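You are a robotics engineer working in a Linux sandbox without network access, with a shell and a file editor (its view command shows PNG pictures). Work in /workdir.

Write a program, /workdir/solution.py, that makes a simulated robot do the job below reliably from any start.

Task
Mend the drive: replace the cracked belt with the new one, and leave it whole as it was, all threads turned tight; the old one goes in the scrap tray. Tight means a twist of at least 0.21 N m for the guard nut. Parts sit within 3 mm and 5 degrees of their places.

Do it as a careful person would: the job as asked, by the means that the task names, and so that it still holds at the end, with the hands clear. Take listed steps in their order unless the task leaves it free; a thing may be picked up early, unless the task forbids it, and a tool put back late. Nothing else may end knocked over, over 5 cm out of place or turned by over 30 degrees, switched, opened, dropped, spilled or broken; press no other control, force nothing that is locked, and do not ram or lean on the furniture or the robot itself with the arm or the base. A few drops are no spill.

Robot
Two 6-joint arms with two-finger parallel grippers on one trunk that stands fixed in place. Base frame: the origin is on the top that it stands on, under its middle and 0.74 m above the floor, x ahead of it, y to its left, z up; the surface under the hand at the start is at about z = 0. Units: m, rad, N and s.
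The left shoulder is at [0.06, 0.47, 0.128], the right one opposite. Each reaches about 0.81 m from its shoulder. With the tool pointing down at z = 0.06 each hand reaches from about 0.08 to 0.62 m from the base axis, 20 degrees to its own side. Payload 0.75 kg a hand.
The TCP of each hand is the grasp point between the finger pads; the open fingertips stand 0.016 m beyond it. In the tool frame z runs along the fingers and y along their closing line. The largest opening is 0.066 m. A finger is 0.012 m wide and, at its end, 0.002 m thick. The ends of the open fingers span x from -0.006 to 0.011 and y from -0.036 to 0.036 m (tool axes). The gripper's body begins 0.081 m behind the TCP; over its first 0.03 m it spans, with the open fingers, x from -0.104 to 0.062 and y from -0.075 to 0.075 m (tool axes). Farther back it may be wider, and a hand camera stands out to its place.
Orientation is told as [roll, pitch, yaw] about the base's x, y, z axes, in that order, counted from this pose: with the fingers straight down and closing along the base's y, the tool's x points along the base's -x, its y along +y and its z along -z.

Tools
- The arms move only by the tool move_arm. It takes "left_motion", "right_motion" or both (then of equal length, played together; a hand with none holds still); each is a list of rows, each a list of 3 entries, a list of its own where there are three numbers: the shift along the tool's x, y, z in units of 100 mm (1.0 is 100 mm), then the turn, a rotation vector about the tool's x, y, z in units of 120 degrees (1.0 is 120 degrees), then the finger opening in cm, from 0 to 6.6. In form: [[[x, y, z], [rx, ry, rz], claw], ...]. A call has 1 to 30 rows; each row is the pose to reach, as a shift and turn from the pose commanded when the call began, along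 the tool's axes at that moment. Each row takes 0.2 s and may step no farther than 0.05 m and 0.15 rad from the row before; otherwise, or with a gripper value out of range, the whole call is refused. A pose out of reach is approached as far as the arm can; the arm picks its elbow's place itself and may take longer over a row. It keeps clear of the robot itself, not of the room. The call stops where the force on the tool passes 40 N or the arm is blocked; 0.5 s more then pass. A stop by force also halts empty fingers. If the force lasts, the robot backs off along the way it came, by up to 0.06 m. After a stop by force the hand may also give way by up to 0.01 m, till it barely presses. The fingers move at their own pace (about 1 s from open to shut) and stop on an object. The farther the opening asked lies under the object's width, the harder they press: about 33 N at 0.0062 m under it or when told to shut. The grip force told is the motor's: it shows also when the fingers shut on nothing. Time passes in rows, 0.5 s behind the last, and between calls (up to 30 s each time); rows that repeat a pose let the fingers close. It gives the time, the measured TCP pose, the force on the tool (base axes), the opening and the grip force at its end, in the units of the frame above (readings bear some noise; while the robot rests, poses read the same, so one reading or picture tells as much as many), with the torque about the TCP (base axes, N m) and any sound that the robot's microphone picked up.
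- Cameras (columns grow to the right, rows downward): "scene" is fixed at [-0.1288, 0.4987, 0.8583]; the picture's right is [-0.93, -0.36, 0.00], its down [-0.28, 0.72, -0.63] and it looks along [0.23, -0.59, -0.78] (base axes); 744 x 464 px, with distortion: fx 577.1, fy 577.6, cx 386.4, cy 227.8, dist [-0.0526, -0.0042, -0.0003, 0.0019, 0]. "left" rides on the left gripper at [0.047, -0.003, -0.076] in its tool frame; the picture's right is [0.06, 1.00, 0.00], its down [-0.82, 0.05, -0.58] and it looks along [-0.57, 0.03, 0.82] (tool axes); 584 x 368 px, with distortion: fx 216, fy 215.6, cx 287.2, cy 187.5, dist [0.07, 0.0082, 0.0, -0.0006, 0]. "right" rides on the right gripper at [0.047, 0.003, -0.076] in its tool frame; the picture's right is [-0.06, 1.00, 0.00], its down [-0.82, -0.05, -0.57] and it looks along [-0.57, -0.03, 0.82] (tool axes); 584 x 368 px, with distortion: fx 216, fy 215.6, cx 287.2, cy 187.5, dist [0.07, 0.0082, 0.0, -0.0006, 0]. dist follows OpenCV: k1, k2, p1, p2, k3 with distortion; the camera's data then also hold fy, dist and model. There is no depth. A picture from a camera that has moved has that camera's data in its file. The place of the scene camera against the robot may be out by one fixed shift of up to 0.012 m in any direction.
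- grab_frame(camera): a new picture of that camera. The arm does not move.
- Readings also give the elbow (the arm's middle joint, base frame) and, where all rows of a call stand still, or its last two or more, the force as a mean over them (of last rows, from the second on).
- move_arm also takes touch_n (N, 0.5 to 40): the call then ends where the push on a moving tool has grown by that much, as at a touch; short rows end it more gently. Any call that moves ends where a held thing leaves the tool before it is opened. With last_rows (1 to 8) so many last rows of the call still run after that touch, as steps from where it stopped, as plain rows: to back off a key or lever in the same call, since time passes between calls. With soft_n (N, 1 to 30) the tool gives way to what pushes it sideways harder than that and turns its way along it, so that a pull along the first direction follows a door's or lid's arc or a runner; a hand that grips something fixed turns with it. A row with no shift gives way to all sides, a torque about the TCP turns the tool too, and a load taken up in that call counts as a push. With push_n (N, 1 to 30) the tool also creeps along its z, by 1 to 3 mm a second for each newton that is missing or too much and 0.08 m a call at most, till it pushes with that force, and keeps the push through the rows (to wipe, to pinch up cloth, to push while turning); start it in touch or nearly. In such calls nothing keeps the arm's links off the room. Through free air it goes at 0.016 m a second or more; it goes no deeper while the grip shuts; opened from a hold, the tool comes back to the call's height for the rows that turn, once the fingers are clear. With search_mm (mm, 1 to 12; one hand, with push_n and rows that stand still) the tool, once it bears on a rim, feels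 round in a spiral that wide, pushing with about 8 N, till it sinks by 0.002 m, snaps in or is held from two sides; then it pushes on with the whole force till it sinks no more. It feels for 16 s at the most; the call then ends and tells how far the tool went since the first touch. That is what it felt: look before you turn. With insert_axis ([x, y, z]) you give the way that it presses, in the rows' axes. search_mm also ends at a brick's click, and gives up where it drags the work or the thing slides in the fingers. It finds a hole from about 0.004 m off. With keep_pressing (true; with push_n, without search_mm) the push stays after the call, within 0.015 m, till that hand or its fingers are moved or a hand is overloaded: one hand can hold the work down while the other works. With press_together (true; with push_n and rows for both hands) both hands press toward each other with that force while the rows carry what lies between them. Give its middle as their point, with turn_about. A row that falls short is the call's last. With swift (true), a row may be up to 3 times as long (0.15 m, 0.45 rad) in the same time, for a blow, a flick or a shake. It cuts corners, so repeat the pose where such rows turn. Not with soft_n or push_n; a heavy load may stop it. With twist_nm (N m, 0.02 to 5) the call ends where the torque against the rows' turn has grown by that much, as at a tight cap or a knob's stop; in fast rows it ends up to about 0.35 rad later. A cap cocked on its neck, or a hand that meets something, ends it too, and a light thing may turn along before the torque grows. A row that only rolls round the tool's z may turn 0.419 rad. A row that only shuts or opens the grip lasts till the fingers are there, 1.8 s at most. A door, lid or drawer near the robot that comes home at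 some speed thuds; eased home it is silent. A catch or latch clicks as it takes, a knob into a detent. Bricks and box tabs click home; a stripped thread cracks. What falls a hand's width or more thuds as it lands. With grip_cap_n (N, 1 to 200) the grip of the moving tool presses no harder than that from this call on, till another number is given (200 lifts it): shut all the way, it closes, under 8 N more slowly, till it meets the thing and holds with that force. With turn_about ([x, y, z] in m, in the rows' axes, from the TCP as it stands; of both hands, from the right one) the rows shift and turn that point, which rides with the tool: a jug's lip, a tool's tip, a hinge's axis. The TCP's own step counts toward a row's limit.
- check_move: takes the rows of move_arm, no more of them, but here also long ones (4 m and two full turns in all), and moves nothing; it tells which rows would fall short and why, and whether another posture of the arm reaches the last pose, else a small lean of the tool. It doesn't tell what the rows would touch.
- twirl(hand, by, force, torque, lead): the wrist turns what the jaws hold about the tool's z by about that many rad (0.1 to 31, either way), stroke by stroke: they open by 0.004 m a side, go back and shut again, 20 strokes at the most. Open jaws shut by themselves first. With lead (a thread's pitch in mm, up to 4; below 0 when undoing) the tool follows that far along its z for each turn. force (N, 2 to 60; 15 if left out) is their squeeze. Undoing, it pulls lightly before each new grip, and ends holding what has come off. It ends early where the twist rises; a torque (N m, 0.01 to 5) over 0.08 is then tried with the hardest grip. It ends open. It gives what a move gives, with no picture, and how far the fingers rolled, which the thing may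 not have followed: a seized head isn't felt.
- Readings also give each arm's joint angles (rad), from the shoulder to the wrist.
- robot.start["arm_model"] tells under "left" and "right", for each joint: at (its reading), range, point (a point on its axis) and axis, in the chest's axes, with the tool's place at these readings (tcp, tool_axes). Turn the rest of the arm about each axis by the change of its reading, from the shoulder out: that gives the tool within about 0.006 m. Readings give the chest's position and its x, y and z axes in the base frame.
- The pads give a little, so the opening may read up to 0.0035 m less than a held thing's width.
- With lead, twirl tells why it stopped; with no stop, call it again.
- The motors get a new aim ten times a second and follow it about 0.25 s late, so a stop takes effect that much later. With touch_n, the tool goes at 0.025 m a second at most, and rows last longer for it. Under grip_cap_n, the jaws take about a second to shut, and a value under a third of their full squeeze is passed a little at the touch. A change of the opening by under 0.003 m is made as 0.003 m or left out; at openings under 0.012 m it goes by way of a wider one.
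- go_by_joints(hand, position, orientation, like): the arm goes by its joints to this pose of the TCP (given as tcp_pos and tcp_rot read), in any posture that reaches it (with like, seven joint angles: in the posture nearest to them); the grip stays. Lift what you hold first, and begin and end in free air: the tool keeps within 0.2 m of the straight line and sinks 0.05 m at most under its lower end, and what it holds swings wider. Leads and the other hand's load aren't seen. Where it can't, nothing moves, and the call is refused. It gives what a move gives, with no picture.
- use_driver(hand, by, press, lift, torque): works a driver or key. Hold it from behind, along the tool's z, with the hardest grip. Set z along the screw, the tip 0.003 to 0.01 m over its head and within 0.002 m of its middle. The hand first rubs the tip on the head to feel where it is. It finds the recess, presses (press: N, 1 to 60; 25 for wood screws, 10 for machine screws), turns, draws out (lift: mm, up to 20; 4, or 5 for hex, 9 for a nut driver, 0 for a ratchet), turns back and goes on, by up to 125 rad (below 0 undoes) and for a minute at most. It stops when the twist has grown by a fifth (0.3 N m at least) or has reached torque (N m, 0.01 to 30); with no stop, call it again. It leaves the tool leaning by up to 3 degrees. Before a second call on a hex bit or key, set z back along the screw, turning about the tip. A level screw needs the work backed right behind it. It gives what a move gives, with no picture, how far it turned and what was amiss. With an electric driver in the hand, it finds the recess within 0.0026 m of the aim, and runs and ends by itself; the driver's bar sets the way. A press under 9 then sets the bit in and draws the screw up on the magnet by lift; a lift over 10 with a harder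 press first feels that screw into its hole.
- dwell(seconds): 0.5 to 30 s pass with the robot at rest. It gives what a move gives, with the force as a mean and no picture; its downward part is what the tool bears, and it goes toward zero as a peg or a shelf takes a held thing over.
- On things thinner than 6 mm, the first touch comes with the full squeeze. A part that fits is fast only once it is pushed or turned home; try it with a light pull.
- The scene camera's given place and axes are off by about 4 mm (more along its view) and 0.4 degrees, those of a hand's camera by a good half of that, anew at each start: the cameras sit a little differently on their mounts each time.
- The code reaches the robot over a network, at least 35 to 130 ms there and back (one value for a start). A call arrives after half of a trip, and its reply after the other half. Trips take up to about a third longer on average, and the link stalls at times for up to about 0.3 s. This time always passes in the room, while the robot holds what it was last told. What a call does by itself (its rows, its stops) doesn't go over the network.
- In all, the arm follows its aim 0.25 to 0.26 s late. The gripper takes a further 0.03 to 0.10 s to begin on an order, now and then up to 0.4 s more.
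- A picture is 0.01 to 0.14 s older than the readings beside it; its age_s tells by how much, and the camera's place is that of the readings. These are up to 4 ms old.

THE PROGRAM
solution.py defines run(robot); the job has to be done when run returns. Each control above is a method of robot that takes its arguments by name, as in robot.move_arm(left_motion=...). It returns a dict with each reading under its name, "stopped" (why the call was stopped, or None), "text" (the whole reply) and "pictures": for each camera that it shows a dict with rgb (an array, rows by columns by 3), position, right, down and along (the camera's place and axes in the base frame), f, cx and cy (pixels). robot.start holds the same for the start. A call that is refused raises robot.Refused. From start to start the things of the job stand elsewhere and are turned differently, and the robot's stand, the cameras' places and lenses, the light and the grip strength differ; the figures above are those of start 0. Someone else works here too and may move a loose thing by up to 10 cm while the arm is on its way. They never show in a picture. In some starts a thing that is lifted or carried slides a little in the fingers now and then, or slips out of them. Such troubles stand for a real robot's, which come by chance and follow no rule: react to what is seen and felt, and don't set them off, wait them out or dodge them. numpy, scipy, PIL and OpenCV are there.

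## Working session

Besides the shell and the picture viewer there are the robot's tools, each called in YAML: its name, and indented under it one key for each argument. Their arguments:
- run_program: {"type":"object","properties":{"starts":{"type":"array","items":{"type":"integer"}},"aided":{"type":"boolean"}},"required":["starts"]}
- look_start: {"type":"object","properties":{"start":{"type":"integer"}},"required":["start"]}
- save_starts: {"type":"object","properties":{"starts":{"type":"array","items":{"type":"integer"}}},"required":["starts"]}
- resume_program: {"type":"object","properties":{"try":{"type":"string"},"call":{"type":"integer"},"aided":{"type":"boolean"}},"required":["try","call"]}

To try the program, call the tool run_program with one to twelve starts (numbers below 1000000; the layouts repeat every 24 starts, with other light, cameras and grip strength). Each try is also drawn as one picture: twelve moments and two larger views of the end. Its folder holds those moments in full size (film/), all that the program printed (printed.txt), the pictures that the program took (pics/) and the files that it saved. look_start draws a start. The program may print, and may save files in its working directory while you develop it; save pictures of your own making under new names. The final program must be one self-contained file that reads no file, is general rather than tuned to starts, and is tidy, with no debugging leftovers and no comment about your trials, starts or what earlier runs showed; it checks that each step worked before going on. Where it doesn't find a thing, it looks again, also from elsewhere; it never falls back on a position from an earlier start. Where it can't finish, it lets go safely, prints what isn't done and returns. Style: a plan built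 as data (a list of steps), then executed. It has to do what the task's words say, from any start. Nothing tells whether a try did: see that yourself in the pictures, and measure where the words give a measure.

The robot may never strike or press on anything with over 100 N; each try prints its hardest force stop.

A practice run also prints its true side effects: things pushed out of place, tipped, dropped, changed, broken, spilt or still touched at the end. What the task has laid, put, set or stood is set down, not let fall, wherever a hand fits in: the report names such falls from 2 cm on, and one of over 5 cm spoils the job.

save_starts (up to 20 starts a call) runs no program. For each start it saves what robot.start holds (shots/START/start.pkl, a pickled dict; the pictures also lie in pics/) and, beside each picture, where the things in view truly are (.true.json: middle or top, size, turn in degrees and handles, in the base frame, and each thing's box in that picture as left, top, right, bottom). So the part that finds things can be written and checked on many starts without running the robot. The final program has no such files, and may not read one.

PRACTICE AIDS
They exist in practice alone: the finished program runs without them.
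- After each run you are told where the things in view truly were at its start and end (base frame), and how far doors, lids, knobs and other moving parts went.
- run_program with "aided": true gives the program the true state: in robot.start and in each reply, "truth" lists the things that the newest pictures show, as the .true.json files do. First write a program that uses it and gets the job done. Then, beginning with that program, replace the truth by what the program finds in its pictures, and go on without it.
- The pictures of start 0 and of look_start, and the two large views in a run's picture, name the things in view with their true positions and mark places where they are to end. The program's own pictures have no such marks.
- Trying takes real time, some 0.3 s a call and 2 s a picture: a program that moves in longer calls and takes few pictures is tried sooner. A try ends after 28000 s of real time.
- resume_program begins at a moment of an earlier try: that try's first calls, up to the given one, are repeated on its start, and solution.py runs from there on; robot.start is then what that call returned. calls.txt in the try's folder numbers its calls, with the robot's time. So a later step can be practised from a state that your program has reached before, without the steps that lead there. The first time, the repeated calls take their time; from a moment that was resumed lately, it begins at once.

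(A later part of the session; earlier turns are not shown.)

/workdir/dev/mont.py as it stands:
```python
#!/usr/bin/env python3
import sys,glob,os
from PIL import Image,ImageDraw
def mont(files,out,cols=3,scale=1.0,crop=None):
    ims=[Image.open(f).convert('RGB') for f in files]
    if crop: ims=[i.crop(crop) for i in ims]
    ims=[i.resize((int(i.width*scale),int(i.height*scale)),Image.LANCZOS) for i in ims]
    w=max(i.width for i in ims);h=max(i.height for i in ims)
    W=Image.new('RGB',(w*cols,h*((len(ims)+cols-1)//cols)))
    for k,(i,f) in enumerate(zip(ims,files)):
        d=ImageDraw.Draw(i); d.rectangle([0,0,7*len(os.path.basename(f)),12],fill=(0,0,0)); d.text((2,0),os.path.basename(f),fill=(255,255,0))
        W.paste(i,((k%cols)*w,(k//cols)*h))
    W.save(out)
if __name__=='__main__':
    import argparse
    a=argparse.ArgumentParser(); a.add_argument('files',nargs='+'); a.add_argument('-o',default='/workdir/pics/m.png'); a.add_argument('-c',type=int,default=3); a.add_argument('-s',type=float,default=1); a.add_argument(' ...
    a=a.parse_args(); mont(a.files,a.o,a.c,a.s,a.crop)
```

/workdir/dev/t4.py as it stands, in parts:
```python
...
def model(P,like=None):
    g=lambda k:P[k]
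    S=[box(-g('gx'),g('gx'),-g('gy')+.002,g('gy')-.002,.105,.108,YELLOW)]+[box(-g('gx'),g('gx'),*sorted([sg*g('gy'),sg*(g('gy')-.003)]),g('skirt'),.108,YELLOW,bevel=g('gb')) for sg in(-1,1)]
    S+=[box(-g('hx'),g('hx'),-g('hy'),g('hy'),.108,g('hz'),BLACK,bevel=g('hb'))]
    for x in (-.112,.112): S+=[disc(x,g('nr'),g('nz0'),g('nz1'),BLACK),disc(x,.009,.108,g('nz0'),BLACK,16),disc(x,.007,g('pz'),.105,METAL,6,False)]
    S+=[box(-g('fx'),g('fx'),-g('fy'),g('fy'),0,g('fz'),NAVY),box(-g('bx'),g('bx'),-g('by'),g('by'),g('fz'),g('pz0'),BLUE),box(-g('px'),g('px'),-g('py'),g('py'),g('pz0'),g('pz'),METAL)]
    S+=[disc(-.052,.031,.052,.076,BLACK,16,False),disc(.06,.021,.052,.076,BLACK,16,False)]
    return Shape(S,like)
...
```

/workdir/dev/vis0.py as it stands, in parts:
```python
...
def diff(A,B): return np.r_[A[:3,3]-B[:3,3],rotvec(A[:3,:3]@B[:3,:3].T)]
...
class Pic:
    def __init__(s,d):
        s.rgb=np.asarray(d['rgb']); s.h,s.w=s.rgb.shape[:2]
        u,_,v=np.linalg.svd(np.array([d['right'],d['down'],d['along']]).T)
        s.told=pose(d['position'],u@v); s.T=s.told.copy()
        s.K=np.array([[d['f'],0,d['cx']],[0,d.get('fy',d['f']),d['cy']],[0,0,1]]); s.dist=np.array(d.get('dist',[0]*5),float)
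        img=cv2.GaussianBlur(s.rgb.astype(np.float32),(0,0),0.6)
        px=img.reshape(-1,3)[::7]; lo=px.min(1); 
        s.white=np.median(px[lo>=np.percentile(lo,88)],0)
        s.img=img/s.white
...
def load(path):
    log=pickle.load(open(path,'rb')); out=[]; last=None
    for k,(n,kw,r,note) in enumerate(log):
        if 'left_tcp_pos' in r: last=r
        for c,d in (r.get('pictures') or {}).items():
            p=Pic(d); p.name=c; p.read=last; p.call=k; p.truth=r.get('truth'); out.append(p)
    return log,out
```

```bash
mkdir -p /workdir/src && cd /workdir/src && cat > a_geometry.py <<'E'
"""Replace the cracked belt of the drive and put the drive together again.

The arms read their own pose badly, so the program keeps one Kalman estimate of the arms' reading
errors and of the places of all parts, and corrects it by fitting the parts' outlines to the pictures.
Units are m, rad and N; poses are 4 x 4 matrices.
"""
import cv2
import numpy as np
from scipy import ndimage
from scipy.linalg import block_diag
from scipy.spatial import ConvexHull
from scipy.spatial.transform import Rotation

MM = 0.001
DEG = np.pi / 180


class Trouble(Exception):
    """A step did not work."""


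# ---------------------------------------------------------------- geometry

DOWN = np.diag([-1.0, 1.0, -1.0])


def pose(position=(0, 0, 0), rotation=np.eye(3)):
    T = np.eye(4)
    T[:3, :3], T[:3, 3] = rotation, position
    return T


def rot(vector):
    return cv2.Rodrigues(np.asarray(vector, float))[0]


def flat(x=0.0, y=0.0, z=0.0, yaw=0.0):
    """The pose of a level thing."""
    return pose((x, y, z), rot([0, 0, yaw]))


def grip_at(x=0.0, y=0.0, z=0.0, yaw=0.0):
    """The pose of a tool that points straight down; its camera looks towards yaw."""
    return pose((x, y, z), rot([0, 0, yaw]) @ DOWN)


def inv(T):
    return pose(-T[:3, :3].T @ T[:3, 3], T[:3, :3].T)


def apply(T, points):
    return np.asarray(points) @ T[:3, :3].T + T[:3, 3]


def nudge(six):
    """The pose made of a shift and a rotation vector."""
    return pose(six[:3], rot(six[3:]))


def offset(A, B=np.eye(4)):
    """The shift and rotation vector that lead from pose B to pose A, in the outer axes."""
    return np.r_[A[:3, 3] - B[:3, 3], Rotation.from_matrix(A[:3, :3] @ B[:3, :3].T).as_rotvec()]


def raised(T, height):
    return flat(z=height) @ T


def heading(T):
    return np.arctan2(T[1, 0], T[0, 0])


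def tilt(T):
    return np.arccos(min(1.0, abs(T[2, 2])))


def wrap(angle, period=2 * np.pi):
    return (angle + period / 2) % period - period / 2


def length(v):
    return np.linalg.norm(v, axis=-1)


def unit(v):
    return v / np.maximum(length(v), 1e-12)[..., None]


def ramp(x, low, high):
    return np.clip((x - low) / (high - low), 0, 1)

E
cat > b_picture.py <<'E'

# ---------------------------------------------------------------- pictures

YELLOW, DARK, LIGHT, RED, GREEN = range(5)


def paints(colour):
    """How much white-balanced colours look like each paint, from 0 to 1."""
    r, g, b = colour[..., 0], colour[..., 1], colour[..., 2]
    top = np.maximum(np.maximum(r, g), b) + 0.02
    spread = top - 0.02 - np.minimum(np.minimum(r, g), b)
    yellow = ramp((np.minimum(r, g) - b) / top, 0.2, 0.42) * ramp(top, 0.33, 0.5)
    red = ramp((r - np.maximum(g, b)) / top, 0.25, 0.45) * ramp(top, 0.1, 0.2)
    green = ramp((g - np.maximum(r, b)) / top, 0.15, 0.33) * ramp(top, 0.1, 0.2)
    blue = ramp((b - r) / top, 0.2, 0.4) * ramp(top, 0.15, 0.3)
    black = ramp(top, 0.58, 0.42) * ramp(spread, 0.4, 0.25) * (1 - red)
    light = ramp((r + g + b) / 3, 0.3, 0.5) * ramp(spread / top, 0.45, 0.25)
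    return np.stack([yellow, np.maximum(blue, black), light, red, green], -1)


class Picture:
    """A white-balanced picture with its lens, its camera's pose and the pixels that the fingers hide."""

    def __init__(self, data):
        self.rgb = np.asarray(data["rgb"])
        self.height, self.width = self.rgb.shape[:2]
        u, _, v = np.linalg.svd(np.transpose([data["right"], data["down"], data["along"]]))
        self.camera = pose(data["position"], u @ v)
        self.lens = np.array([[data["f"], 0, data["cx"]], [0, data.get("fy", data["f"]), data["cy"]], [0, 0, 1]])
        self.distortion = np.array(data.get("dist", [0] * 5), float)
        image = cv2.GaussianBlur(self.rgb.astype(np.float32), (0, 0), 0.6)
        pixels = image.reshape(-1, 3)[::7]
        floor = pixels.min(1)
        self.image = image / np.median(pixels[floor >= np.percentile(floor, 88)], 0)
        self.hidden = np.zeros((self.height, self.width), np.float32)

    def project(self, points, camera=None):
        local = apply(inv(self.camera if camera is None else camera), points)
        depth = np.maximum(local[..., 2], 1e-4)
        x, y = local[..., 0] / depth, local[..., 1] / depth
        r = np.minimum(x * x + y * y, 3.0)
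        k1, k2, p1, p2, k3 = self.distortion
        gain = 1 + r * (k1 + r * (k2 + r * k3))
        bent = np.stack([x * gain + 2 * p1 * x * y + p2 * (r + 2 * x * x),
                         y * gain + p1 * (r + 2 * y * y) + 2 * p2 * x * y], -1)
        return bent * self.lens.diagonal()[:2] + self.lens[:2, 2]

    def rays(self, pixels):
        pixels = np.asarray(pixels, float).reshape(-1, 1, 2)
        xy = cv2.undistortPointsIter(pixels, self.lens, self.distortion, None, None, (3, 20, 1e-7))[:, 0]
        return unit(np.c_[xy, np.ones(len(xy))] @ self.camera[:3, :3].T)

    def on_plane(self, pixels, z):
        rays = self.rays(pixels)
        return self.camera[:3, 3] + rays * (z - self.camera[2, 3]) / rays[:, 2:]

    def sample(self, pixels, image=None, outside=0):
        pixels = pixels.astype(np.float32)
        return cv2.remap(self.image if image is None else image, pixels[..., 0], pixels[..., 1],
                         cv2.INTER_CUBIC if image is None else cv2.INTER_LINEAR, borderValue=outside)

    def shows(self, pixels):
        return self.sample(pixels.reshape(-1, 1, 2), self.hidden, 1).reshape(pixels.shape[:-1]) < 0.01

    def slopes(self, points, normals):
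        """Pixels along the normals for each small shift and turn of the points, in the camera's axes."""
        local, origin = apply(inv(self.camera), points), np.eye(4)
        moved = self.project(local + 1e-5 * np.eye(3)[:, None], origin) - self.project(local, origin)
        by_shift = (moved * normals).sum(-1).T / 1e-5
        return np.c_[by_shift, np.cross(local, by_shift)]

    def find_edges(self, pixels, normals, paint, reach):
        """How far along each normal the paint really ends (sought within reach), and how clearly."""
        reach = np.broadcast_to(reach, len(pixels))[:, None]
        span = np.arange(-np.ceil(reach.max()) - 3, np.ceil(reach.max()) + 3.1, 0.5)
        lines = pixels[:, None] + span[:, None] * normals[:, None]
        colour, row = self.sample(lines), np.arange(len(pixels))
        painted = paints(colour)[row, :, paint]
        inside, outside = painted[:, 2:-10], painted[:, 10:-2]
        shown = self.sample(lines, self.hidden, 1) < 0.5
        contrast = length(colour[:, 7:-5] - colour[:, 5:-7])
        away = np.abs(span[6:-6]) / reach
        score = np.minimum(contrast, 0.3) * inside * (1 - outside) * (1 - 0.4 * away ** 2)
        score += 0.05 * contrast * (inside > 0.5) * (outside < 0.5)
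        score *= shown[:, 2:-10] * shown[:, 10:-2] * (away <= 1)
        best = score.argmax(1) + 6
        change = unit(colour[row, best + 4] - colour[row, best - 4])
        steep = np.maximum(((colour[:, 2:] - colour[:, :-2]) * change[:, None]).sum(-1), 0)
        for _ in range(2):
            near = np.clip(best[:, None] + np.arange(-3, 4), 1, len(span) - 2)
            peak = np.take_along_axis(steep, near - 1, 1)
            best = near[row, peak.argmax(1)]
        peak = np.maximum(peak - 0.5 * peak.max(1, keepdims=True), 0)
        return (peak * span[near]).sum(1) / (peak.sum(1) + 1e-9), ramp(score.max(1), 0.02, 0.08)

    def best_shift(self, pixels, normals, paint, reach):
        """The shift in pixels that lays a whole outline best on the picture."""
        pad = reach + 12
        painted = np.where(self.hidden[..., None] > 0, np.nan, paints(self.image))
        painted = np.pad(painted, ((pad, pad), (pad, pad), (0, 0)), constant_values=np.nan)
        du, dv = np.meshgrid(*[np.arange(-reach, reach + 1, 2)] * 2)
        few = slice(None, None, 1 + len(pixels) // 250)

        def paint_at(distance):
            u, v = ((pixels + distance * normals)[few].round().astype(int) + pad).T
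            return painted[v[:, None, None] + dv, u[:, None, None] + du, paint[few, None, None]]

        score = sum(np.nan_to_num(paint_at(-d) - paint_at(d), nan=0.2).mean(0) for d in (3, 7)) / 2
        best = (score - 0.1 * (du ** 2 + dv ** 2) / reach ** 2).argmax()
        return np.array([du.flat[best], dv.flat[best]])


# ---------------------------------------------------------------- shapes

def box(x, y, z, paint, bevel=0.0, traced=True):
    """A solid between pairs of limits given in mm. Only the outlines of traced solids are measured."""
    signs = np.array([[a, b, c] for a in (-1, 1) for b in (-1, 1) for c in (-1, 1)])
    middle, half = np.mean([x, y, z], 1), np.abs(np.diff([x, y, z])[:, 0]) / 2
    cuts = bevel * (1 - np.eye(3)) if bevel else np.zeros((1, 3))
    return np.vstack([middle + signs * (half - cut) for cut in cuts]) * MM, paint, traced


def disc(x, radius, z, paint, sides=32, traced=True, y=0.0):
    """An upright cylinder given in mm, or a cone where two radii are given."""
    angle = np.arange(sides) * 2 * np.pi / sides
    radii = np.broadcast_to(radius, 2) * (1 + np.pi ** 2 / (3 * sides ** 2))
    rings = [np.c_[x + r * np.cos(angle), y + r * np.sin(angle), np.full(sides, h)] for r, h in zip(radii, z)]
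    return np.vstack(rings) * MM, paint, traced


class Shape:
    """A union of painted convex solids, with sample points along their edges."""

    def __init__(self, solids):
        planes, samples, self.first_plane = [], [], []
        for corners, paint, traced in solids:
            hull, first = ConvexHull(corners), len(planes)
            twin = (np.abs(hull.equations[:, None] - hull.equations).max(-1) < 1e-6).argmax(1)
            distinct, face = np.unique(twin, return_inverse=True)
            self.first_plane.append(first)
            planes.extend(hull.equations[distinct])
            for i, corner in zip(*np.nonzero(traced & (face[:, None] < face[hull.neighbors]))):
                a, b = corners[np.delete(hull.simplices[i], corner)]
                count = max(1, round(length(b - a) / (2 * MM)))
                faces = first + face[[i, hull.neighbors[i, corner]]]
                samples += [np.r_[a + (b - a) * (k + 0.5) / count, (b - a) / count, faces, paint] for k in range(count)]
        planes, samples = np.array(planes), np.reshape(samples, (-1, 9))
        self.normals, self.distances = planes[:, :3], -planes[:, 3]
        self.points, self.steps = samples[:, :3], samples[:, 3:6]
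        self.faces, self.edge_paint = samples[:, 6:8].astype(int), samples[:, 8].astype(int)
        self.solid_paint = np.array([solid[1] for solid in solids])
        corners = np.vstack([solid[0] for solid in solids])
        self.middle = (corners.min(0) + corners.max(0)) / 2
        self.radius = length(corners - self.middle).max()

    def cast(self, origin, rays):
        """How far each ray goes till it meets the shape, and the paint that it meets."""
        distance, paint = np.full(len(rays), np.inf), np.zeros(len(rays), int)
        near = length(np.cross(rays, self.middle - origin)) < self.radius
        if near.any():
            slope = (rays[near] @ self.normals.T).astype(np.float32)
            slope[np.abs(slope) < 1e-9] = 1e-9
            t = (self.distances - self.normals @ origin).astype(np.float32) / slope
            enter = np.maximum.reduceat(np.where(slope < 0, t, -9), self.first_plane, axis=1)
            leave = np.minimum.reduceat(np.where(slope > 0, t, 9), self.first_plane, axis=1)
            enter = np.where((enter < leave) & (enter > 0), enter, np.inf)
            distance[near], paint[near] = enter.min(1), self.solid_paint[enter.argmin(1)]
        return distance, paint

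    def silhouette(self, T, picture):
        """The edge samples on the solids' rims: points, pixels, outward normals, paints, lengths in pixels."""
        eye = picture.camera[:3, 3]
        facing = self.normals @ apply(inv(T), eye) > self.distances
        points = apply(T, self.points)
        rim = facing[self.faces[:, 0]] != facing[self.faces[:, 1]]
        rim &= (points - eye) @ picture.camera[:3, 2] > 0.02
        points, outward = points[rim], self.normals[self.faces[rim]].sum(1)
        pixels = picture.project(points)
        along = (picture.project(points + 0.05 * self.steps[rim] @ T[:3, :3].T) - pixels) / 0.05
        normals = unit(along[:, ::-1] * [1, -1])
        normals[(normals * (picture.project(points + 1e-4 * outward @ T[:3, :3].T) - pixels)).sum(1) < 0] *= -1
        return points, pixels, normals, self.edge_paint[rim], length(along)


def cast(placed, origin, rays):
    """Distance and paint of what the rays meet first among (shape, pose) pairs, else of the table."""
    distance, paint = np.full(len(rays), np.inf), np.full(len(rays), LIGHT)
    for shape, T in placed:
        d, p = shape.cast(apply(inv(T), origin), rays @ T[:3, :3])
        paint, distance = np.where(d < distance, p, paint), np.minimum(d, distance)
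    return distance, paint


class Outline:
    """The samples of the wanted shapes' rims that a picture should show against another paint."""

    def __init__(self, picture, placed, wanted):
        rims = [placed[k][0].silhouette(placed[k][1], picture) for k in wanted]
        self.points, self.pixels, self.normals, self.paint, self.size = (np.concatenate(c) for c in zip(*rims))
        self.owner = np.repeat(wanted, [len(rim[0]) for rim in rims])
        eye = picture.camera[:3, 3]
        if len(self):
            self.keep(picture.shows(self.pixels - 3 * self.normals) & picture.shows(self.pixels + 3 * self.normals))
        if len(self):
            self.keep(cast(placed, eye, unit(self.points - eye))[0] > length(self.points - eye) - 0.6 * MM)
        if len(self):
            beside = np.vstack([self.pixels + k * self.normals for k in (-2, 0.5, 2.5)])
            same = cast(placed, eye, picture.rays(beside))[1].reshape(3, -1) == self.paint
            self.keep(same[0] & ~same[1] & ~same[2])

    def __len__(self):
        return len(self.owner)

    def keep(self, chosen):
        vars(self).update({name: column[chosen] for name, column in vars(self).items()})

E
cat > c_belief.py <<'E'

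# ---------------------------------------------------------------- what is known

def spread(side, up, lean, turn):
    """Standard deviations of a level thing's pose, from mm and degrees."""
    return np.array([side * MM, side * MM, up * MM, lean * DEG, lean * DEG, turn * DEG])


class Belief:
    """One joint Gaussian over small corrections to all poses."""

    def __init__(self):
        self.mean, self.cov = np.zeros(0), np.zeros((0, 0))

    def add(self, sigma):
        self.mean = np.r_[self.mean, np.zeros(len(sigma))]
        self.cov = block_diag(self.cov, np.diag(np.square(sigma)))
        return np.arange(len(self.mean) - len(sigma), len(self.mean))

    def forget(self, slots, sigma, keep=0.0):
        self.mean[slots] *= keep
        self.cov[slots] *= keep
        self.cov[:, slots] *= keep
        self.cov[slots, slots] += (1 - keep ** 2) * np.square(sigma)

    def loosen(self, slots, sigma):
        self.cov[slots, slots] += np.square(sigma)

    def solve(self, slopes, misses, weights):
        """Mean and covariance given weighted linear measurements of the change from the present mean."""
        weighted = slopes.T * weights
        cov = np.linalg.solve(np.eye(len(self.mean)) + self.cov @ weighted @ slopes, self.cov)
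        cov = (cov + cov.T) / 2
        return self.mean + cov @ weighted @ misses, cov


class Body:
    """A rigid thing that rests on the table (no parent), sits on another body or is held by an arm."""

    def __init__(self, belief, name, shape):
        self.belief, self.name, self.shape = belief, name, shape
        self.slots = belief.add(np.zeros(6))
        self.parent = self.seat = None

    def pose(self, mean=None):
        mean = self.belief.mean if mean is None else mean
        T = self.seat @ nudge(mean[self.slots])
        return T if self.parent is None else self.parent.pose(mean) @ T

    def chain(self):
        return list(self.slots) + ([] if self.parent is None else self.parent.chain())

    def put(self, parent, seat, sigma):
        self.parent, self.seat = parent, seat
        self.belief.forget(self.slots, sigma)

    def hand_to(self, parent, sigma):
        """Give the body another parent where it stands."""
        self.put(parent, self.pose() if parent is None else inv(parent.pose()) @ self.pose(), sigma)


def twists(camera, body, mean):
    """How each correction shifts and turns a body in the camera's axes."""
    result = np.zeros((6, len(mean)))
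    seen_from = camera.eye(mean)
    back = inv(inv(seen_from) @ body.pose(mean))
    own = camera.chain()
    for slot in set(own) ^ set(body.chain()):
        other = mean.copy()
        other[slot] += 1e-5
        T = inv(camera.eye(other) if slot in own else seen_from) @ body.pose(other) @ back
        result[:, slot] = np.r_[T[:3, 3], (T - T.T)[[2, 0, 1], [1, 2, 0]] / 2] / 1e-5
    return result


def fit(belief, camera, picture, bodies, wanted, rough=()):
    """Correct the belief till the wanted bodies' outlines lie on the picture's edges.

    The rough bodies are first sought in a wide window. Returns the new mean and covariance, and for each wanted
    body the length of outline in pixels that should show and the share of it that was found in place.
    """
    mean, cov = belief.mean, belief.cov
    picture.camera = camera.eye(mean)
    motion = {bodies.index(body): twists(camera, body, mean) for body in wanted}

    def trace(chosen):
        picture.camera = camera.eye(mean)
        edges = Outline(picture, [(b.shape, b.pose(mean)) for b in bodies], [bodies.index(b) for b in chosen])
        local, slopes = picture.slopes(edges.points, edges.normals), np.zeros((len(edges), len(mean)))
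        for k, twist in motion.items():
            slopes[edges.owner == k] = local[edges.owner == k] @ twist
        return edges, slopes

    if rough:
        edges, slopes = trace(rough)
        if len(edges) > 10:
            shift = picture.best_shift(edges.pixels, edges.normals, edges.paint, 48)
            mean, _ = belief.solve(slopes, edges.normals @ shift, np.full(len(edges), 10 / len(edges)))
    for widest in (16, 12, 8, 5, 3, 2.5):
        edges, slopes = trace(wanted)
        if not len(edges):
            return belief.mean, belief.cov, {body: (0.0, 0.0) for body in wanted}
        reach = np.clip(3 * np.sqrt(((slopes @ belief.cov) * slopes).sum(1)) + 1.5, 2.5, widest)
        found, clear = picture.find_edges(edges.pixels, edges.normals, edges.paint, reach)
        size = np.minimum(edges.size, 5)
        weight = clear * size / 3 / np.maximum(1, np.bincount(edges.owner, size)[edges.owner] / 200) / 0.5 ** 2
        misses, left = found + slopes @ (mean - belief.mean), found
        for tolerance in (0.7, 0.35, 0.25):
            mean, cov = belief.solve(slopes, misses, weight / (1 + (left / (tolerance * np.maximum(reach, 4))) ** 2))
            left = misses - slopes @ (mean - belief.mean)
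    picture.camera = camera.eye(mean)
    picture.fitted = edges, left, clear
    in_place = size * (clear > 0.3) * (np.abs(left) < 1.5)
    owners = {body: edges.owner == bodies.index(body) for body in wanted}
    return mean, cov, {body: (size[m].sum(), in_place[m].sum() / (size[m].sum() + 1e-9)) for body, m in owners.items()}

E
cat > d_arm.py <<'E'

# ---------------------------------------------------------------- arms

TIP = 16.1 * MM
OPEN = 66 * MM
CAMERA_MOUNT = {"left": nudge([0.04719, -0.0026, -0.07558, -0.49021, -0.46185, 1.45885]),
                "right": nudge([0.04699, 0.00281, -0.07522, -0.46841, -0.49783, 1.57458])}
FINGER_EDGES = np.array([[[8.45, 0, 16.1], [-1.3, 0, 16.1]], [[17.8, 22.07, -30.3], [8.45, 2.07, 16.1]],
                         [[-1.3, 0, 16.1], [-22.0, 5.75, -40.3]]]) * MM
FINGER_SOLIDS = [np.array([[8.4, 0, 16.1], [-1.3, 0, 16.1], [8.4, 2.1, 16.1], [-1.3, 2.1, 16.1],
                           [21.8, 31, -50], [21.8, 6, -50], [-30, 8, -62], [-30, 31, -62]]) * MM,
                 np.array([[x, y, z] for x, z in ((30.6, -52), (-30, -62), (29, -66)) for y in (6, 60)]) * MM]
WOBBLE = np.array([0.4 * MM] * 3 + [0.2 * DEG] * 3)


class Chain:
    """The kinematics of one arm."""
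    JOINTS = [0, 1, 3, 4, 5, 6]

    def __init__(self, model, chest):
        self.zero, self.range = np.array(model["at"])[self.JOINTS], np.array(model["range"])[self.JOINTS]
        self.points = np.array(model["point"])[self.JOINTS] + chest
        self.axes = unit(np.array(model["axis"])[self.JOINTS])
        u, _, v = np.linalg.svd(np.transpose(model["tool_axes"]))
        self.tool = pose(np.array(model["tcp"]) + chest, u @ v)

    def forward(self, joints):
        """The tool's pose, and each joint's point and axis."""
        T, points, axes = np.eye(4), [], []
        for axis, point, angle in zip(self.axes, self.points, joints - self.zero):
            points.append(apply(T, point))
            axes.append(T[:3, :3] @ axis)
            R = rot(axis * angle)
            T = T @ pose(point - R @ point, R)
        return T @ self.tool, np.array(points), np.array(axes)

    def jacobian(self, joints):
        T, points, axes = self.forward(joints)
        return T, np.c_[np.cross(axes, T[:3, 3] - points), axes].T

    def inverse(self, goal, joints):
        """The joint angles for a pose, near the given ones; None where it is out of reach."""
        for _ in range(40):
            T, J = self.jacobian(joints)
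            miss = offset(goal, T)
            if np.abs(miss).max() < 1e-5:
                return joints
            step = np.linalg.solve(J.T @ J + 1e-6 * np.eye(6), J.T @ miss)
            joints = joints + step * min(1, 0.4 / np.abs(step).max())
        return None


class Arm:
    """One arm. All its poses are true ones: the readings corrected by the belief."""

    def __init__(self, robot, belief, side):
        self.robot, self.belief, self.side = robot, belief, side
        self.kinematics = Chain(robot.start["arm_model"][side], np.array(robot.start["chest position"]))
        self.joint_slots, self.shift_slots = belief.add([0.04] * 6), belief.add([6 * MM] * 3)
        self.wobble_slots = belief.add(WOBBLE)
        self.mount = CAMERA_MOUNT[side]
        self.slack = np.zeros(6)
        self.read(robot.start)
        self.claw, self.last_seen = self.gap, self.pose()

    def read(self, reply):
        reading = {key[len(self.side) + 1:]: value for key, value in reply.items() if key.startswith(self.side + "_")}
        T = pose(reading["tcp_pos"], Rotation.from_euler("xyz", reading["tcp_rot"]).as_matrix() @ DOWN)
        rough = np.array(reading["joint angles"])[Chain.JOINTS]
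        exact = self.kinematics.inverse(T, rough)
        self.joints = rough if exact is None else exact
        self.gap, self.force = reading["finger_gap"], np.array(reading["wrist_force"])
        self.stopped, self.text = reply["stopped"], reply["text"]

    def pose(self, mean=None, joints=None):
        mean = self.belief.mean if mean is None else mean
        T = self.kinematics.forward((self.joints if joints is None else joints) + mean[self.joint_slots])[0]
        return pose(mean[self.shift_slots]) @ T @ nudge(mean[self.wobble_slots])

    def eye(self, mean=None):
        return self.pose(mean) @ self.mount

    def chain(self):
        return [*self.joint_slots, *self.shift_slots, *self.wobble_slots]

    def joints_for(self, goal, near=None):
        """The joint readings at which the tool truly stands at goal, or None."""
        mean = self.belief.mean
        goal = pose(-mean[self.shift_slots]) @ goal @ inv(nudge(mean[self.wobble_slots]))
        joints = self.kinematics.inverse(goal, (self.joints if near is None else near) + mean[self.joint_slots])
        return None if joints is None else joints - mean[self.joint_slots]

    def friction(self, joints):
        """How far each joint's aim has to lead before the joint follows."""
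        reach = length((self.kinematics.forward(joints)[0][:3, 3] - self.kinematics.points[0])[:2])
        return np.array([4.5, 6 + 30 * reach, 11, 3, 6, 5]) * 1e-3

    def follow(self, waypoints, rest=1, **options):
        """Move through joint readings, one a row, leading each joint by its friction."""
        aim = self.kinematics.forward(self.joints + self.slack * self.friction(self.joints))[0]
        slack, before, rows = self.slack, self.joints, []
        for joints, ahead in zip(waypoints, waypoints[2:] + waypoints[-1:] * 2):
            slack = np.where(np.abs(ahead - before) > 3e-4, np.sign(ahead - before), slack)
            step = offset(inv(aim) @ self.kinematics.forward(joints + slack * self.friction(joints))[0])
            rows.append([(step[:3] * 10).tolist(), (step[3:] / (120 * DEG)).tolist(), min(self.claw, OPEN) * 100])
            before = joints
        self.read(self.robot.move_arm(**{self.side + "_motion": rows + rows[-1:] * rest}, **options))
        self.slack = slack

    def line(self, goal, pace):
        """Joint readings along the straight way to goal, with the wrist kept within its range."""
        start, end = self.pose(), self.joints_for(goal)
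        if end is None:
            raise Trouble(f"the {self.side} arm does not reach there")
        roll = (wrap(end[5]) - self.joints[5]) * np.sign(self.kinematics.axes[5, 2])
        roll += (end[0] - self.joints[0]) * np.sign(self.kinematics.axes[0, 2])
        rest = offset(goal, pose(start[:3, 3], rot([0, 0, roll]) @ start[:3, :3]))
        count = int(max(length(rest[:3]) / pace, (abs(roll) + length(rest[3:])) / 0.1)) + 1
        shares = np.arange(1, count + 1) / count
        if count > 2:
            shares = np.cumsum([0.5] + [1] * (count - 1) + [0.5]) / count
        waypoints = [self.joints]
        for share in shares:
            T = pose(start[:3, 3] + share * rest[:3], rot(share * rest[3:]) @ rot([0, 0, share * roll]) @ start[:3, :3])
            waypoints.append(self.joints_for(T, waypoints[-1]))
            if waypoints[-1] is None:
                raise Trouble(f"the way of the {self.side} arm is out of its reach")
        return waypoints[1:]

    def glide(self, goal, claw=None, pace=35 * MM, **options):
        """Go straight to goal; False if the move was stopped."""
        self.claw = self.claw if claw is None else claw
        waypoints = self.line(goal, pace)
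        for part in np.array_split(waypoints, 1 + len(waypoints) // 28):
            self.follow(list(part), **options)
            if self.stopped:
                return False
        return True

    def trim(self, goal, side=0.5 * MM, up=1.5 * MM, lean=0.6 * DEG):
        """Work off what friction has left of the way to goal, with as few joints as will do."""
        allowed = np.array([side, side, up, lean, lean, lean])
        for attempt in range(7):
            miss = offset(goal, self.pose()) / allowed
            if max(length(miss[:2]), abs(miss[2]), length(miss[3:])) < 1:
                return True
            J = self.kinematics.jacobian(self.joints)[1] / allowed[:, None]
            for moving in ([3, 4, 5], [0, 3, 4, 5], [0, 2, 3, 4, 5], [0, 1, 2, 3, 4, 5]):
                step = np.zeros(6)
                step[moving] = np.linalg.lstsq(J[:, moving], miss, rcond=None)[0]
                if length(J @ step - miss) < 0.8:
                    break
            step[length(J.T) * np.abs(step) < 0.25] = 0
            before = self.joints
            self.follow([self.joints + step])
            stuck = (step != 0) & ((self.joints - before) * np.sign(step) < np.minimum(0.3 * np.abs(step), 1e-3))
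            self.slack[stuck] *= 0.7
        return False

    def set_claw(self, claw, **options):
        self.claw = claw
        self.follow([self.joints], rest=0, **options)

    def twirl(self, **options):
        self.read(self.robot.twirl(hand=self.side, **options))
        self.claw, self.slack = self.gap, np.zeros(6)

    def picture(self):
        picture = Picture(self.robot.grab_frame(camera=self.side)["pictures"][self.side])
        moved = offset(self.pose(), self.last_seen)
        self.belief.forget(self.wobble_slots, WOBBLE, 0.9 * np.exp(-length(moved[:3]) / 0.08 - length(moved[3:])))
        self.last_seen, picture.camera, picture.gap = self.pose(), self.eye(), self.gap
        for sign in (-1, 1):
            for solid in FINGER_SOLIDS:
                corners = (solid + [0, self.gap / 2, 0]) * [1, sign, 1]
                pixels = picture.project(np.linspace(corners[:, None], corners[None], 8).reshape(-1, 3), self.mount)
                cv2.fillConvexPoly(picture.hidden, cv2.convexHull(pixels.round().astype(np.int32)), 1)
        picture.hidden = cv2.dilate(picture.hidden, np.ones((5, 5)))
        return picture

    def find_mount(self, pictures):
        """Fit the camera's place on the hand to the fingers' edges; returns the share of them that fits."""
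        belief, mean = Belief(), np.zeros(6)
        belief.add([2 * MM] * 3 + [0.25 * DEG] * 3)
        for reach in (20, 12, 6, 3, 2, 2):
            self.mount, measured = CAMERA_MOUNT[self.side] @ nudge(mean), []
            for picture in pictures:
                picture.camera, hidden, picture.hidden = self.mount, picture.hidden, 0 * picture.hidden
                for sign in (-1, 1):
                    for (a, b), count in zip((FINGER_EDGES + [0, picture.gap / 2, 0]) * [1, sign, 1], (8, 20, 20)):
                        points = np.linspace(a, b, count)[2:-2]
                        pixels = picture.project(points)
                        normals = unit(picture.project(points + 1e-3 * (b - a)) - pixels)[:, ::-1] * [-sign, sign]
                        found, clear = picture.find_edges(pixels, normals, np.full(len(points), DARK), reach)
                        measured.append(np.c_[-picture.slopes(points, normals), found, clear])
                picture.hidden = hidden
            slopes, found, clear = (np.vstack(measured)[:, columns] for columns in (slice(6), 6, 7))
            mean, _ = belief.solve(slopes, found + slopes @ mean, clear / (1 + (3 * found / reach) ** 2) / 0.3 ** 2)
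        self.mount = CAMERA_MOUNT[self.side] @ nudge(mean)
        return np.mean((clear > 0.5) & (np.abs(found) < 0.6))

E
cat > e_models.py <<'E'

# ---------------------------------------------------------------- the parts

STUD_X = 112
DRIVE = Shape([box((-160, 160), (-50, 50), (0, 4), DARK), box((-135, 135), (-46, 46), (4, 46), DARK),
               box((-137, 137), (-52, 52), (46, 50), LIGHT),
               disc(-STUD_X, 7, (50, 105), LIGHT, 6, False), disc(STUD_X, 7, (50, 105), LIGHT, 6, False),
               disc(-52, 31, (52, 76), DARK, 16, False), disc(60, 21, (52, 76), DARK, 16, False)])
GUARD = Shape([box((-128, 128), (-39, 39), (15, 18), YELLOW), box((-128, 128), (-41, -38), (0, 18), YELLOW, 1.2),
               box((-128, 128), (38, 41), (0, 18), YELLOW, 1.2), box((-25, 25), (-7, 7), (18, 40), DARK, 3)])
NUT = Shape([disc(0, 14.5, (6, 18), DARK), disc(0, 9, (0, 6), DARK, 16)])

E
cat > ../dev/devlib.py <<'E'

# ================================================================ development only
import pickle, time, os
np.set_printoptions(suppress=True, linewidth=200)
class Log:
    def __init__(s, robot):
        s.r = robot; s.start = robot.start; s.Refused = robot.Refused; s.log = [('start', {}, robot.start)]; s.truth = {}
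    def __getattr__(s, n):
        if n.startswith('__') or n == 'r': raise AttributeError(n)
        f = getattr(s.r, n)
        def g(**kw):
            r = f(**kw); s.log.append((n, kw, r))
            if r.get('truth'): s.truth = r['truth']
            if n != 'grab_frame':
                extra = [l for l in r['text'].split('\n') if not l.startswith(('left_', 'right_', 'clock', 'chest', 'left j', 'right j'))]
                if extra and any(extra): print('   [%d %s]' % (len(s.log) - 1, n), ' | '.join(extra))
            return r
        return g
    def save(s): pickle.dump(s.log, open('log.pkl', 'wb'))
    def __getstate__(s): return {}
def mmdeg(d): return np.r_[d[:3] / MM, d[3:] / DEG].round(1)
def overlay(p, z=2):
    im = cv2.resize(p.rgb, None, fx=z, fy=z, interpolation=cv2.INTER_CUBIC)
    if hasattr(p, 'fitted'):
        e, s, ok = p.fitted
        for k, u in enumerate(e.pixels):
            col = (0, 0, 255) if ok[k] < .3 else (0, 255, 255) if abs(s[k]) < .7 else (255, 0, 255)
            cv2.circle(im, tuple((((u + .5) * z - .5) * 16).round().astype(int)), 12, col, -1, cv2.LINE_AA, 4)
    return im
def truth_of(robot, name):
    return [t for t in robot.start['truth'] if t['name'] == name and 'centre' in t]
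E
cat > ../dev/explore.py <<'E'
class X:
    def __init__(s, robot):
        s.robot = robot; s.belief = B = Belief()
        g = truth_of(robot, 'belt guard')[0]; s.sg = 1 if g['centre'][1] > 0 else -1
        s.near, s.far = [Arm(robot, B, k) for k in ('left', 'right')[::s.sg]]
        s.drive = Body(B, 'drive', DRIVE); s.drive.put(None, flat(*g['centre'][:2], 0, g['yaw'] * DEG), spread(1, 0, 0, .5))
        s.guard = Body(B, 'guard', GUARD); s.guard.put(s.drive, flat(z=.09), spread(.2, .1, .05, .1))
        s.nuts = [Body(B, 'nut%d' % k, NUT) for k in (0, 1)]
        for n, x in zip(s.nuts, (-.112, .112)): n.put(s.drive, flat(x, 0, .108), spread(.1, .1, .05, 0))
        s.bodies = [s.drive, s.guard, *s.nuts]
    def look(s, arm, wanted=None, rough=(), p=None):
        p = p or arm.picture(); before = arm.pose(); t0 = time.time()
        s.belief.mean, s.belief.cov, q = fit(s.belief, arm, p, s.bodies, wanted or s.bodies, rough)
        n = len(s.robot.log) - 1
        print('look', n, arm.side, 'arm moved', mmdeg(offset(arm.pose(), before)), {b.name: (int(v[0]), round(float(v[1]), 2)) for b, v in q.items()}, '%.1fs' % (time.time() - t0))
        cv2.imwrite('look%03d.jpg' % n, overlay(p)[..., ::-1])
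        return p
    def go(s, arm, goal, claw=None, trim=False, **kw):
        arm.glide(goal, claw, **kw); e = mmdeg(offset(arm.pose(), goal)); n = len(s.robot.log)
        if trim: ok = arm.trim(goal)
        print('go', n - 1, goal[:3, 3].round(3), 'err', e, ('trim %d %s' % (len(s.robot.log) - n, mmdeg(offset(arm.pose(), goal))) if trim else ''), 'F', arm.force, 'gap', arm.gap, arm.stopped)
    def at(s, x, y, z, yaw=0): return s.drive.pose() @ grip_at(x, y, z, yaw * DEG)
    def checkpoint(s):
        n = len(s.robot.log) - 1; pickle.dump(s, open('state%03d.pkl' % n, 'wb')); print('checkpoint', n)
    def calibrate(s):
        a = s.near
        s.go(s.far, grip_at(.2, -s.sg * .3, .28))
        s.go(a, s.at(-.16, 0, .22)); p = a.picture(); print('mount', a.find_mount([p])); s.look(a, rough=[s.drive, s.guard], p=p)
        s.go(a, s.at(-.12, 0, .17, 30 * s.sg)); s.look(a)
        s.go(a, s.at(0, 0, .18, 0)); s.look(a)
        s.go(a, s.at(.06, 0, .17, 0)); s.look(a)
def resume(robot, path):
    s = pickle.load(open(path, 'rb')); s.robot = s.near.robot = s.far.robot = robot
    return s
def run(robot):
    r = Log(robot)
    try: main(r)
    finally: r.save()
E
cat > ../dev/mk.sh <<'E'
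#!/bin/bash
# usage: mk.sh main_file  -> exploratory solution.py
cd /workdir; cat src/a_*.py src/b_*.py src/c_*.py src/d_*.py src/e_*.py dev/devlib.py dev/explore.py $1 > solution.py; python3 -m py_compile solution.py
E
chmod +x ../dev/mk.sh
cat > ../dev/m1.py <<'E'
def main(robot):
    print(os.getcwd(), os.path.exists('/workdir/runs'), __name__)
    s = X(robot); a = s.near
    s.calibrate()
    s.go(a, s.at(-.112, 0, .155), claw=.045, trim=True); s.look(a)
    s.go(a, s.at(-.112, 0, .128), trim=True, pace=.01); s.look(a)
    s.go(a, s.at(-.112, 0, .128), trim=True, pace=.01)
    for k in range(4):
        before = a.pose()
        a.twirl(by=-6.28, force=20, lead=-1.25)
        print('twirl', mmdeg(offset(a.pose(), before)), a.gap, a.joints.round(2), robot.log[-1][2]['clock']); a.picture()
E
../dev/mk.sh dev/m1.py; cd /workdir; python3 - <<'E'
import pickle
s=pickle.load(open('shots/0/start.pkl','rb')); print(list(s.keys()))
E
```

```text
['stopped', 'text', 'clock', 'left_tcp_pos', 'left_tcp_rot', 'left_wrist_force', 'left_torque', 'left_finger_gap', 'left_gripper_force', 'left_joint angles', 'left_elbow', 'right_tcp_pos', 'right_tcp_rot', 'right_wrist_force', 'right_torque', 'right_finger_gap', 'right_gripper_force', 'right_joint angles', 'right_elbow', 'chest position', 'chest axes', 'pictures', 'arm_model']
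```

run_program:
  starts: [0]
  aided: true

```text
start 0: the program ran to its end; ended at 199 s after 43 calls; force stops 0; side effects: none; picture: runs/006_start0/film.png
truly, at the start (base frame, m): new belt middle [0.023, -0.132, 0.008], turned 31.0 degrees; belt guard middle [0.12, 0.1, 0.11], turned -90.0 degrees; guard nut middle [0.12, 0.212, 0.117], turned -90.0 degrees; guard nut middle [0.12, -0.012, 0.117], turned -90.0 degrees; scrap tray top [0.195, -0.22, 0.008], turned 90.0 degrees; leaflet middle [0.397, 0.025, 0.133], turned -89.0 degrees; scrap tray middle [0.195, -0.22, 0.023], turned -90.0 degrees
truly, at the end (base frame, m): new belt middle [0.023, -0.132, 0.008], turned 31.0 degrees; belt guard middle [0.12, 0.1, 0.11], turned -90.0 degrees; guard nut middle [0.12, 0.212, 0.122], turned -93.0 degrees; guard nut middle [0.12, -0.012, 0.117], turned -90.0 degrees; scrap tray top [0.195, -0.22, 0.008], turned 90.0 degrees; scrap tray middle [0.195, -0.22, 0.023], turned -90.0 degrees; leaflet middle [0.397, 0.025, 0.133], turned -89.0 degrees
/workdir/runs/006_start0 True <run_path>
go 1 [ 0.2  -0.3   0.28] err [-2.3 -5.  -1.4  0.2  0.4 -0.1]  F [1.9 3.7 2.1] gap 0.0659 None
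go 2 [0.12 0.26 0.22] err [-1.5  2.  -0.9 -0.1 -0.2 -0.2]  F [ 2.2 -3.3  2.7] gap 0.0659 None
mount 0.8055555555555556
look 3 left arm moved [2.7 2.5 1.  0.7 0.2 1.7] {'drive': (218, 0.99), 'guard': (530, 1.0), 'nut0': (104, 1.0), 'nut1': (67, 1.0)} 0.4s
go 4 [0.12 0.22 0.17] err [ 1.6 -0.4 -2.5  0.5 -0.2  0.1]  F [0.5 0.6 1.8] gap 0.0659 None
look 5 left arm moved [-1.  -0.  -0.6 -0.1  0.   0.1] {'drive': (285, 0.97), 'guard': (589, 0.98), 'nut0': (161, 1.0), 'nut1': (53, 1.0)} 0.3s
go 6 [0.12 0.1  0.18] err [ 0.7 -2.   1.9  0.1 -0.2 -0.2]  F [-1.   6.1 -2.6] gap 0.0659 None
look 7 left arm moved [-0.8  0.1  1.4 -0.2 -0.1  0.2] {'drive': (0, 0.0), 'guard': (740, 0.97), 'nut0': (0, 0.0), 'nut1': (110, 1.0)} 0.3s
go 8 [0.12 0.04 0.17] err [ 0.9  2.4 -2.6  0.1  0.   0.3]  F [-0.2  6.5 -1.6] gap 0.0659 None
look 9 left arm moved [ 0.3 -0.4  0.2 -0.  -0.  -0. ] {'drive': (0, 0.0), 'guard': (607, 0.99), 'nut0': (0, 0.0), 'nut1': (130, 1.0)} 0.2s
go 10 [0.12  0.212 0.155] err [-1.  -0.4  2.6 -0.3  0.1  0.1] trim 7 [-0.9  1.8 -1.2 -0.  -0.2 -0.1] F [ 0.9 -4.2  0.3] gap 0.045 None
look 18 left arm moved [-0.1  0.1 -0.5  0.1  0.  -0.1] {'drive': (309, 0.96), 'guard': (638, 1.0), 'nut0': (177, 0.97), 'nut1': (94, 0.93)} 0.3s
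go 19 [0.12  0.212 0.128] err [ 0.9 -1.3  0.5  0.3  0.3  0.1] trim 7 [ 0.8  2.1 -3.4  0.6  0.3  0.4] F [ 0.  -0.8  2.5] gap 0.045 None
look 27 left arm moved [ 0.2 -0.2 -0.2 -0.   0.  -0.1] {'drive': (357, 0.98), 'guard': (692, 1.0), 'nut0': (188, 1.0), 'nut1': (48, 0.94)} 0.3s
go 28 [0.12  0.212 0.128] err [-2.  -1.9  2.6 -0.3 -0.3 -0.2] trim 7 [-0.7  2.  -2.8 -0.1 -0.1 -0.6] F [ 2.7 -4.   1. ] gap 0.045 None
   [36 twirl] fingers rolled: -6.283 | strokes: 4
twirl [ 0.1 -2.2  0.1 -0.7  0.2 -1.6] 0.0659 [ 1.35 -0.25  2.19  0.    1.18 -0.29] 85.7
   [38 twirl] fingers rolled: -6.283 | strokes: 4
twirl [ 0.9  0.5  0.7  0.  -0.2 -1.3] 0.045 [ 1.35 -0.26  2.19  0.    1.18 -0.31] 124.2
   [40 twirl] fingers rolled: -6.283 | strokes: 4
twirl [ 0.3  0.3  0.5  0.1  0.1 -1.7] 0.045 [ 1.35 -0.26  2.19  0.    1.19 -0.34] 162.3
   [42 twirl] fingers rolled: -6.283 | strokes: 4
twirl [ 0.1  0.3  0.6  0.1  0.  -2.1] 0.045 [ 1.35 -0.26  2.19  0.    1.19 -0.38] 199.1
```

```bash
cd /workdir; cat > dev/an1.py <<'E'
import sys,pickle
exec(open('/workdir/solution.py').read())
log=pickle.load(open(sys.argv[1]+'/log.pkl','rb')); side=sys.argv[2]; st=log[0][2]
class R: start=st
a=Arm(R,Belief(),side); K=a.kinematics
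C=pose(st[side+'_tcp_pos'],DOWN); q0=a.joints; c0=K.inverse(C,q0)
for i,(n,kw,r) in enumerate(log[1:],1):
    if side+'_motion' not in kw: continue
    w=kw[side+'_motion'][-1]; C=C@pose(np.array(w[0])/10,rot(np.array(w[1])*120*DEG)); a.read(r); c=K.inverse(C,a.joints)
    f=lambda v:' '.join('%7.1f'%(x*1000) for x in v)
    print('%3d'%i,'dcmd',f(c-c0),'| dq',f(a.joints-q0),'| lag',f(c-a.joints)); q0,c0=a.joints,c
E
python3 dev/an1.py runs/006_start0 left; cat runs/006_start0/calls.txt | tail -12
```

```text
  2 dcmd   426.3  -610.0   835.4    -2.2  -243.2 -1154.1 | dq   425.1  -610.9   835.0    -2.8  -237.9 -1148.9 | lag     1.0    -7.6    11.7     1.0   -19.4    -5.3
  4 dcmd    49.8   185.9    38.5     3.0  -208.8   557.0 | dq    48.2   166.8    42.8    -1.1  -213.1   548.0 | lag     2.6    11.5     7.4     5.1   -15.2     3.7
  6 dcmd    72.5   372.2  -472.3     1.9    88.3  -463.1 | dq    73.2   376.0  -461.0    -0.6    80.2  -455.9 | lag     1.9     7.7    -3.9     7.6    -7.1    -3.4
  8 dcmd    17.4   201.7  -229.8     4.7    32.8    27.9 | dq    14.5   193.9  -211.0     5.3    21.1    20.8 | lag     4.8    15.5   -22.8     7.1     4.6     3.7
 10 dcmd   -91.3  -570.0   714.5     1.3  -168.9   -98.1 | dq   -79.7  -543.1   680.9     2.3  -144.4   -83.4 | lag    -6.8   -11.4    10.8     6.1   -19.9   -11.0
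 11 dcmd    -2.1     0.1     8.3    -8.6   -10.7    -3.1 | dq    -5.5    -1.3     7.1    -3.4    -8.7    -8.6 | lag    -3.4   -10.0    12.1     0.9   -21.9    -5.5
 12 dcmd    12.4    34.4   -25.2    -0.1    16.5    15.5 | dq     7.2    11.5    -9.6    -1.9     4.8     6.7 | lag     1.7    12.9    -3.6     2.6   -10.2     3.3
 13 dcmd   -12.7     0.4    24.6     8.7     5.0    -0.2 | dq    -3.3     1.6    14.4     1.1     4.8     8.4 | lag    -7.7    11.7     6.6    10.3   -10.0    -5.3
 14 dcmd    -1.2   -35.5   -28.3     2.2   -18.0   -20.1 | dq    -3.9   -12.0   -11.3     7.0   -11.0   -16.7 | lag    -5.0   -11.8   -10.5     5.5   -16.9    -8.7
 15 dcmd    12.4     0.4    29.6   -11.8    -0.8    17.3 | dq    11.0    -0.3    14.6   -10.8    -2.5    14.0 | lag    -3.6   -11.2     4.6     4.5   -15.2    -5.4
 16 dcmd   -16.9    -0.2   -28.3    11.8    13.7   -17.1 | dq   -14.6     0.1   -13.7     8.9     1.3   -17.0 | lag    -5.8   -11.4   -10.0     7.4    -2.8    -5.4
 17 dcmd    16.1     0.3    28.9    -9.9    -0.1    20.3 | dq    11.4    -0.9    12.8    -7.1     1.9    13.3 | lag    -1.2   -10.1     6.2     4.7    -4.9     1.6
 19 dcmd   -12.5    63.4    55.3     9.4  -104.4   -11.5 | dq    -9.2    42.3    47.7     6.7   -86.3    -6.4 | lag    -4.4    11.0    13.8     7.4   -23.0    -3.5
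 20 dcmd    13.8   -36.0     9.7   -10.2    -7.2    15.4 | dq     7.3    -9.3    12.0    -4.5    -6.9     9.0 | lag     2.0   -15.8    11.4     1.7   -23.3     2.9
 21 dcmd    -0.0    -0.0     0.0    -2.8    -4.2     0.0 | dq     5.0    -3.5     2.2    -5.3    -4.1     6.9 | lag    -3.0   -12.3     9.2     4.3   -23.5    -4.0
 22 dcmd   -16.6     0.1    -0.0    12.6    -3.2   -21.3 | dq   -16.4    -2.8     5.6    10.8   -12.8   -20.4 | lag    -3.1    -9.4     3.5     6.1   -13.9    -4.9
 23 dcmd    17.8    35.5   -33.3   -11.2    29.6    19.7 | dq    14.3    10.3   -20.9    -6.6    21.4    16.7 | lag     0.3    15.8    -8.9     1.5    -5.8    -1.9
 24 dcmd   -14.3     0.4    29.8     8.0   -13.7   -17.4 | dq    -7.0     2.6    13.5    -0.5    -1.8    -6.9 | lag    -7.0    13.6     7.5    10.0   -17.7   -12.4
 25 dcmd    10.4    -0.4   -29.0     3.1    14.9     0.1 | dq     2.5    -0.5   -14.1     4.5     6.4    -6.1 | lag     0.9    13.7    -7.4     8.6    -9.1    -6.2
 26 dcmd    -9.7     0.4    28.9    -8.1   -16.1    15.9 | dq    -7.0     0.8    17.7    -0.0   -10.3     6.0 | lag    -1.8    13.3     3.7     0.5   -14.9     3.7
 28 dcmd    16.0   -33.9   -28.6    -3.9    14.4     2.0 | dq    19.7    -7.9   -14.2    -8.0     5.9    12.6 | lag    -5.5   -12.7   -10.6     4.5    -6.4    -6.8
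 29 dcmd   -21.3     0.7    30.3    11.6   -17.6   -20.9 | dq   -15.2    -2.4    18.2     4.7   -15.9   -16.8 | lag   -11.7    -9.7     1.5    11.5    -8.1   -10.9
 30 dcmd    11.4    -0.2   -29.8    -0.1    19.8    16.3 | dq     2.4     1.2   -20.0     1.7    16.1     8.8 | lag    -2.7   -11.1    -8.4     9.7    -4.3    -3.5
 31 dcmd     0.1     0.4    33.0    -7.1   -19.1   -12.6 | dq     1.8    -0.8    14.2    -1.7    -6.6    -3.6 | lag    -4.4    -9.8    10.4     4.3   -16.9   -12.5
 32 dcmd    -0.0    -0.0     0.0    -1.5    -4.9    13.3 | dq     0.0    -0.0     0.0    -2.7    -2.7    10.1 | lag    -4.4    -9.8    10.4     5.6   -19.1    -9.2
 33 dcmd    -0.0    -0.0     0.0     7.3    -2.2   -16.8 | dq     3.8    -1.1     1.0     2.8    -1.4   -12.2 | lag    -8.2    -8.7     9.4    10.1   -19.8   -13.8
 34 dcmd   -14.4    -0.3   -24.3     0.2    13.7    13.2 | dq   -14.1     0.6   -12.9     1.7     5.5     7.3 | lag    -8.5    -9.6    -2.1     8.6   -11.7    -7.9
 35 dcmd    17.6     0.5    31.6    -7.3   -15.5   -14.2 | dq    10.9    -0.0    20.9    -2.7   -10.2   -11.2 | lag    -1.8    -9.1     8.7     3.9   -17.0   -10.9
32 37.0 s move_arm
33 38.0 s move_arm
34 39.0 s move_arm
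35 40.0 s move_arm
36 85.7 s twirl
37 85.8 s grab_frame
38 124.2 s twirl
39 124.3 s grab_frame
40 162.3 s twirl
41 162.4 s grab_frame
42 199.1 s twirl
43 199.2 s grab_frame
```

```bash
cd /workdir; python3 dev/mont.py runs/006_start0/look003.jpg runs/006_start0/look018.jpg runs/006_start0/look027.jpg -c 3 -s 1 --crop 284 0 884 460; python3 dev/mont.py $(ls runs/006_start0/pics/*left.png | tail -4) -c 4 -s 2 --crop 180 20 400 260 -o pics/m2.png
```

```text
(no output)
```

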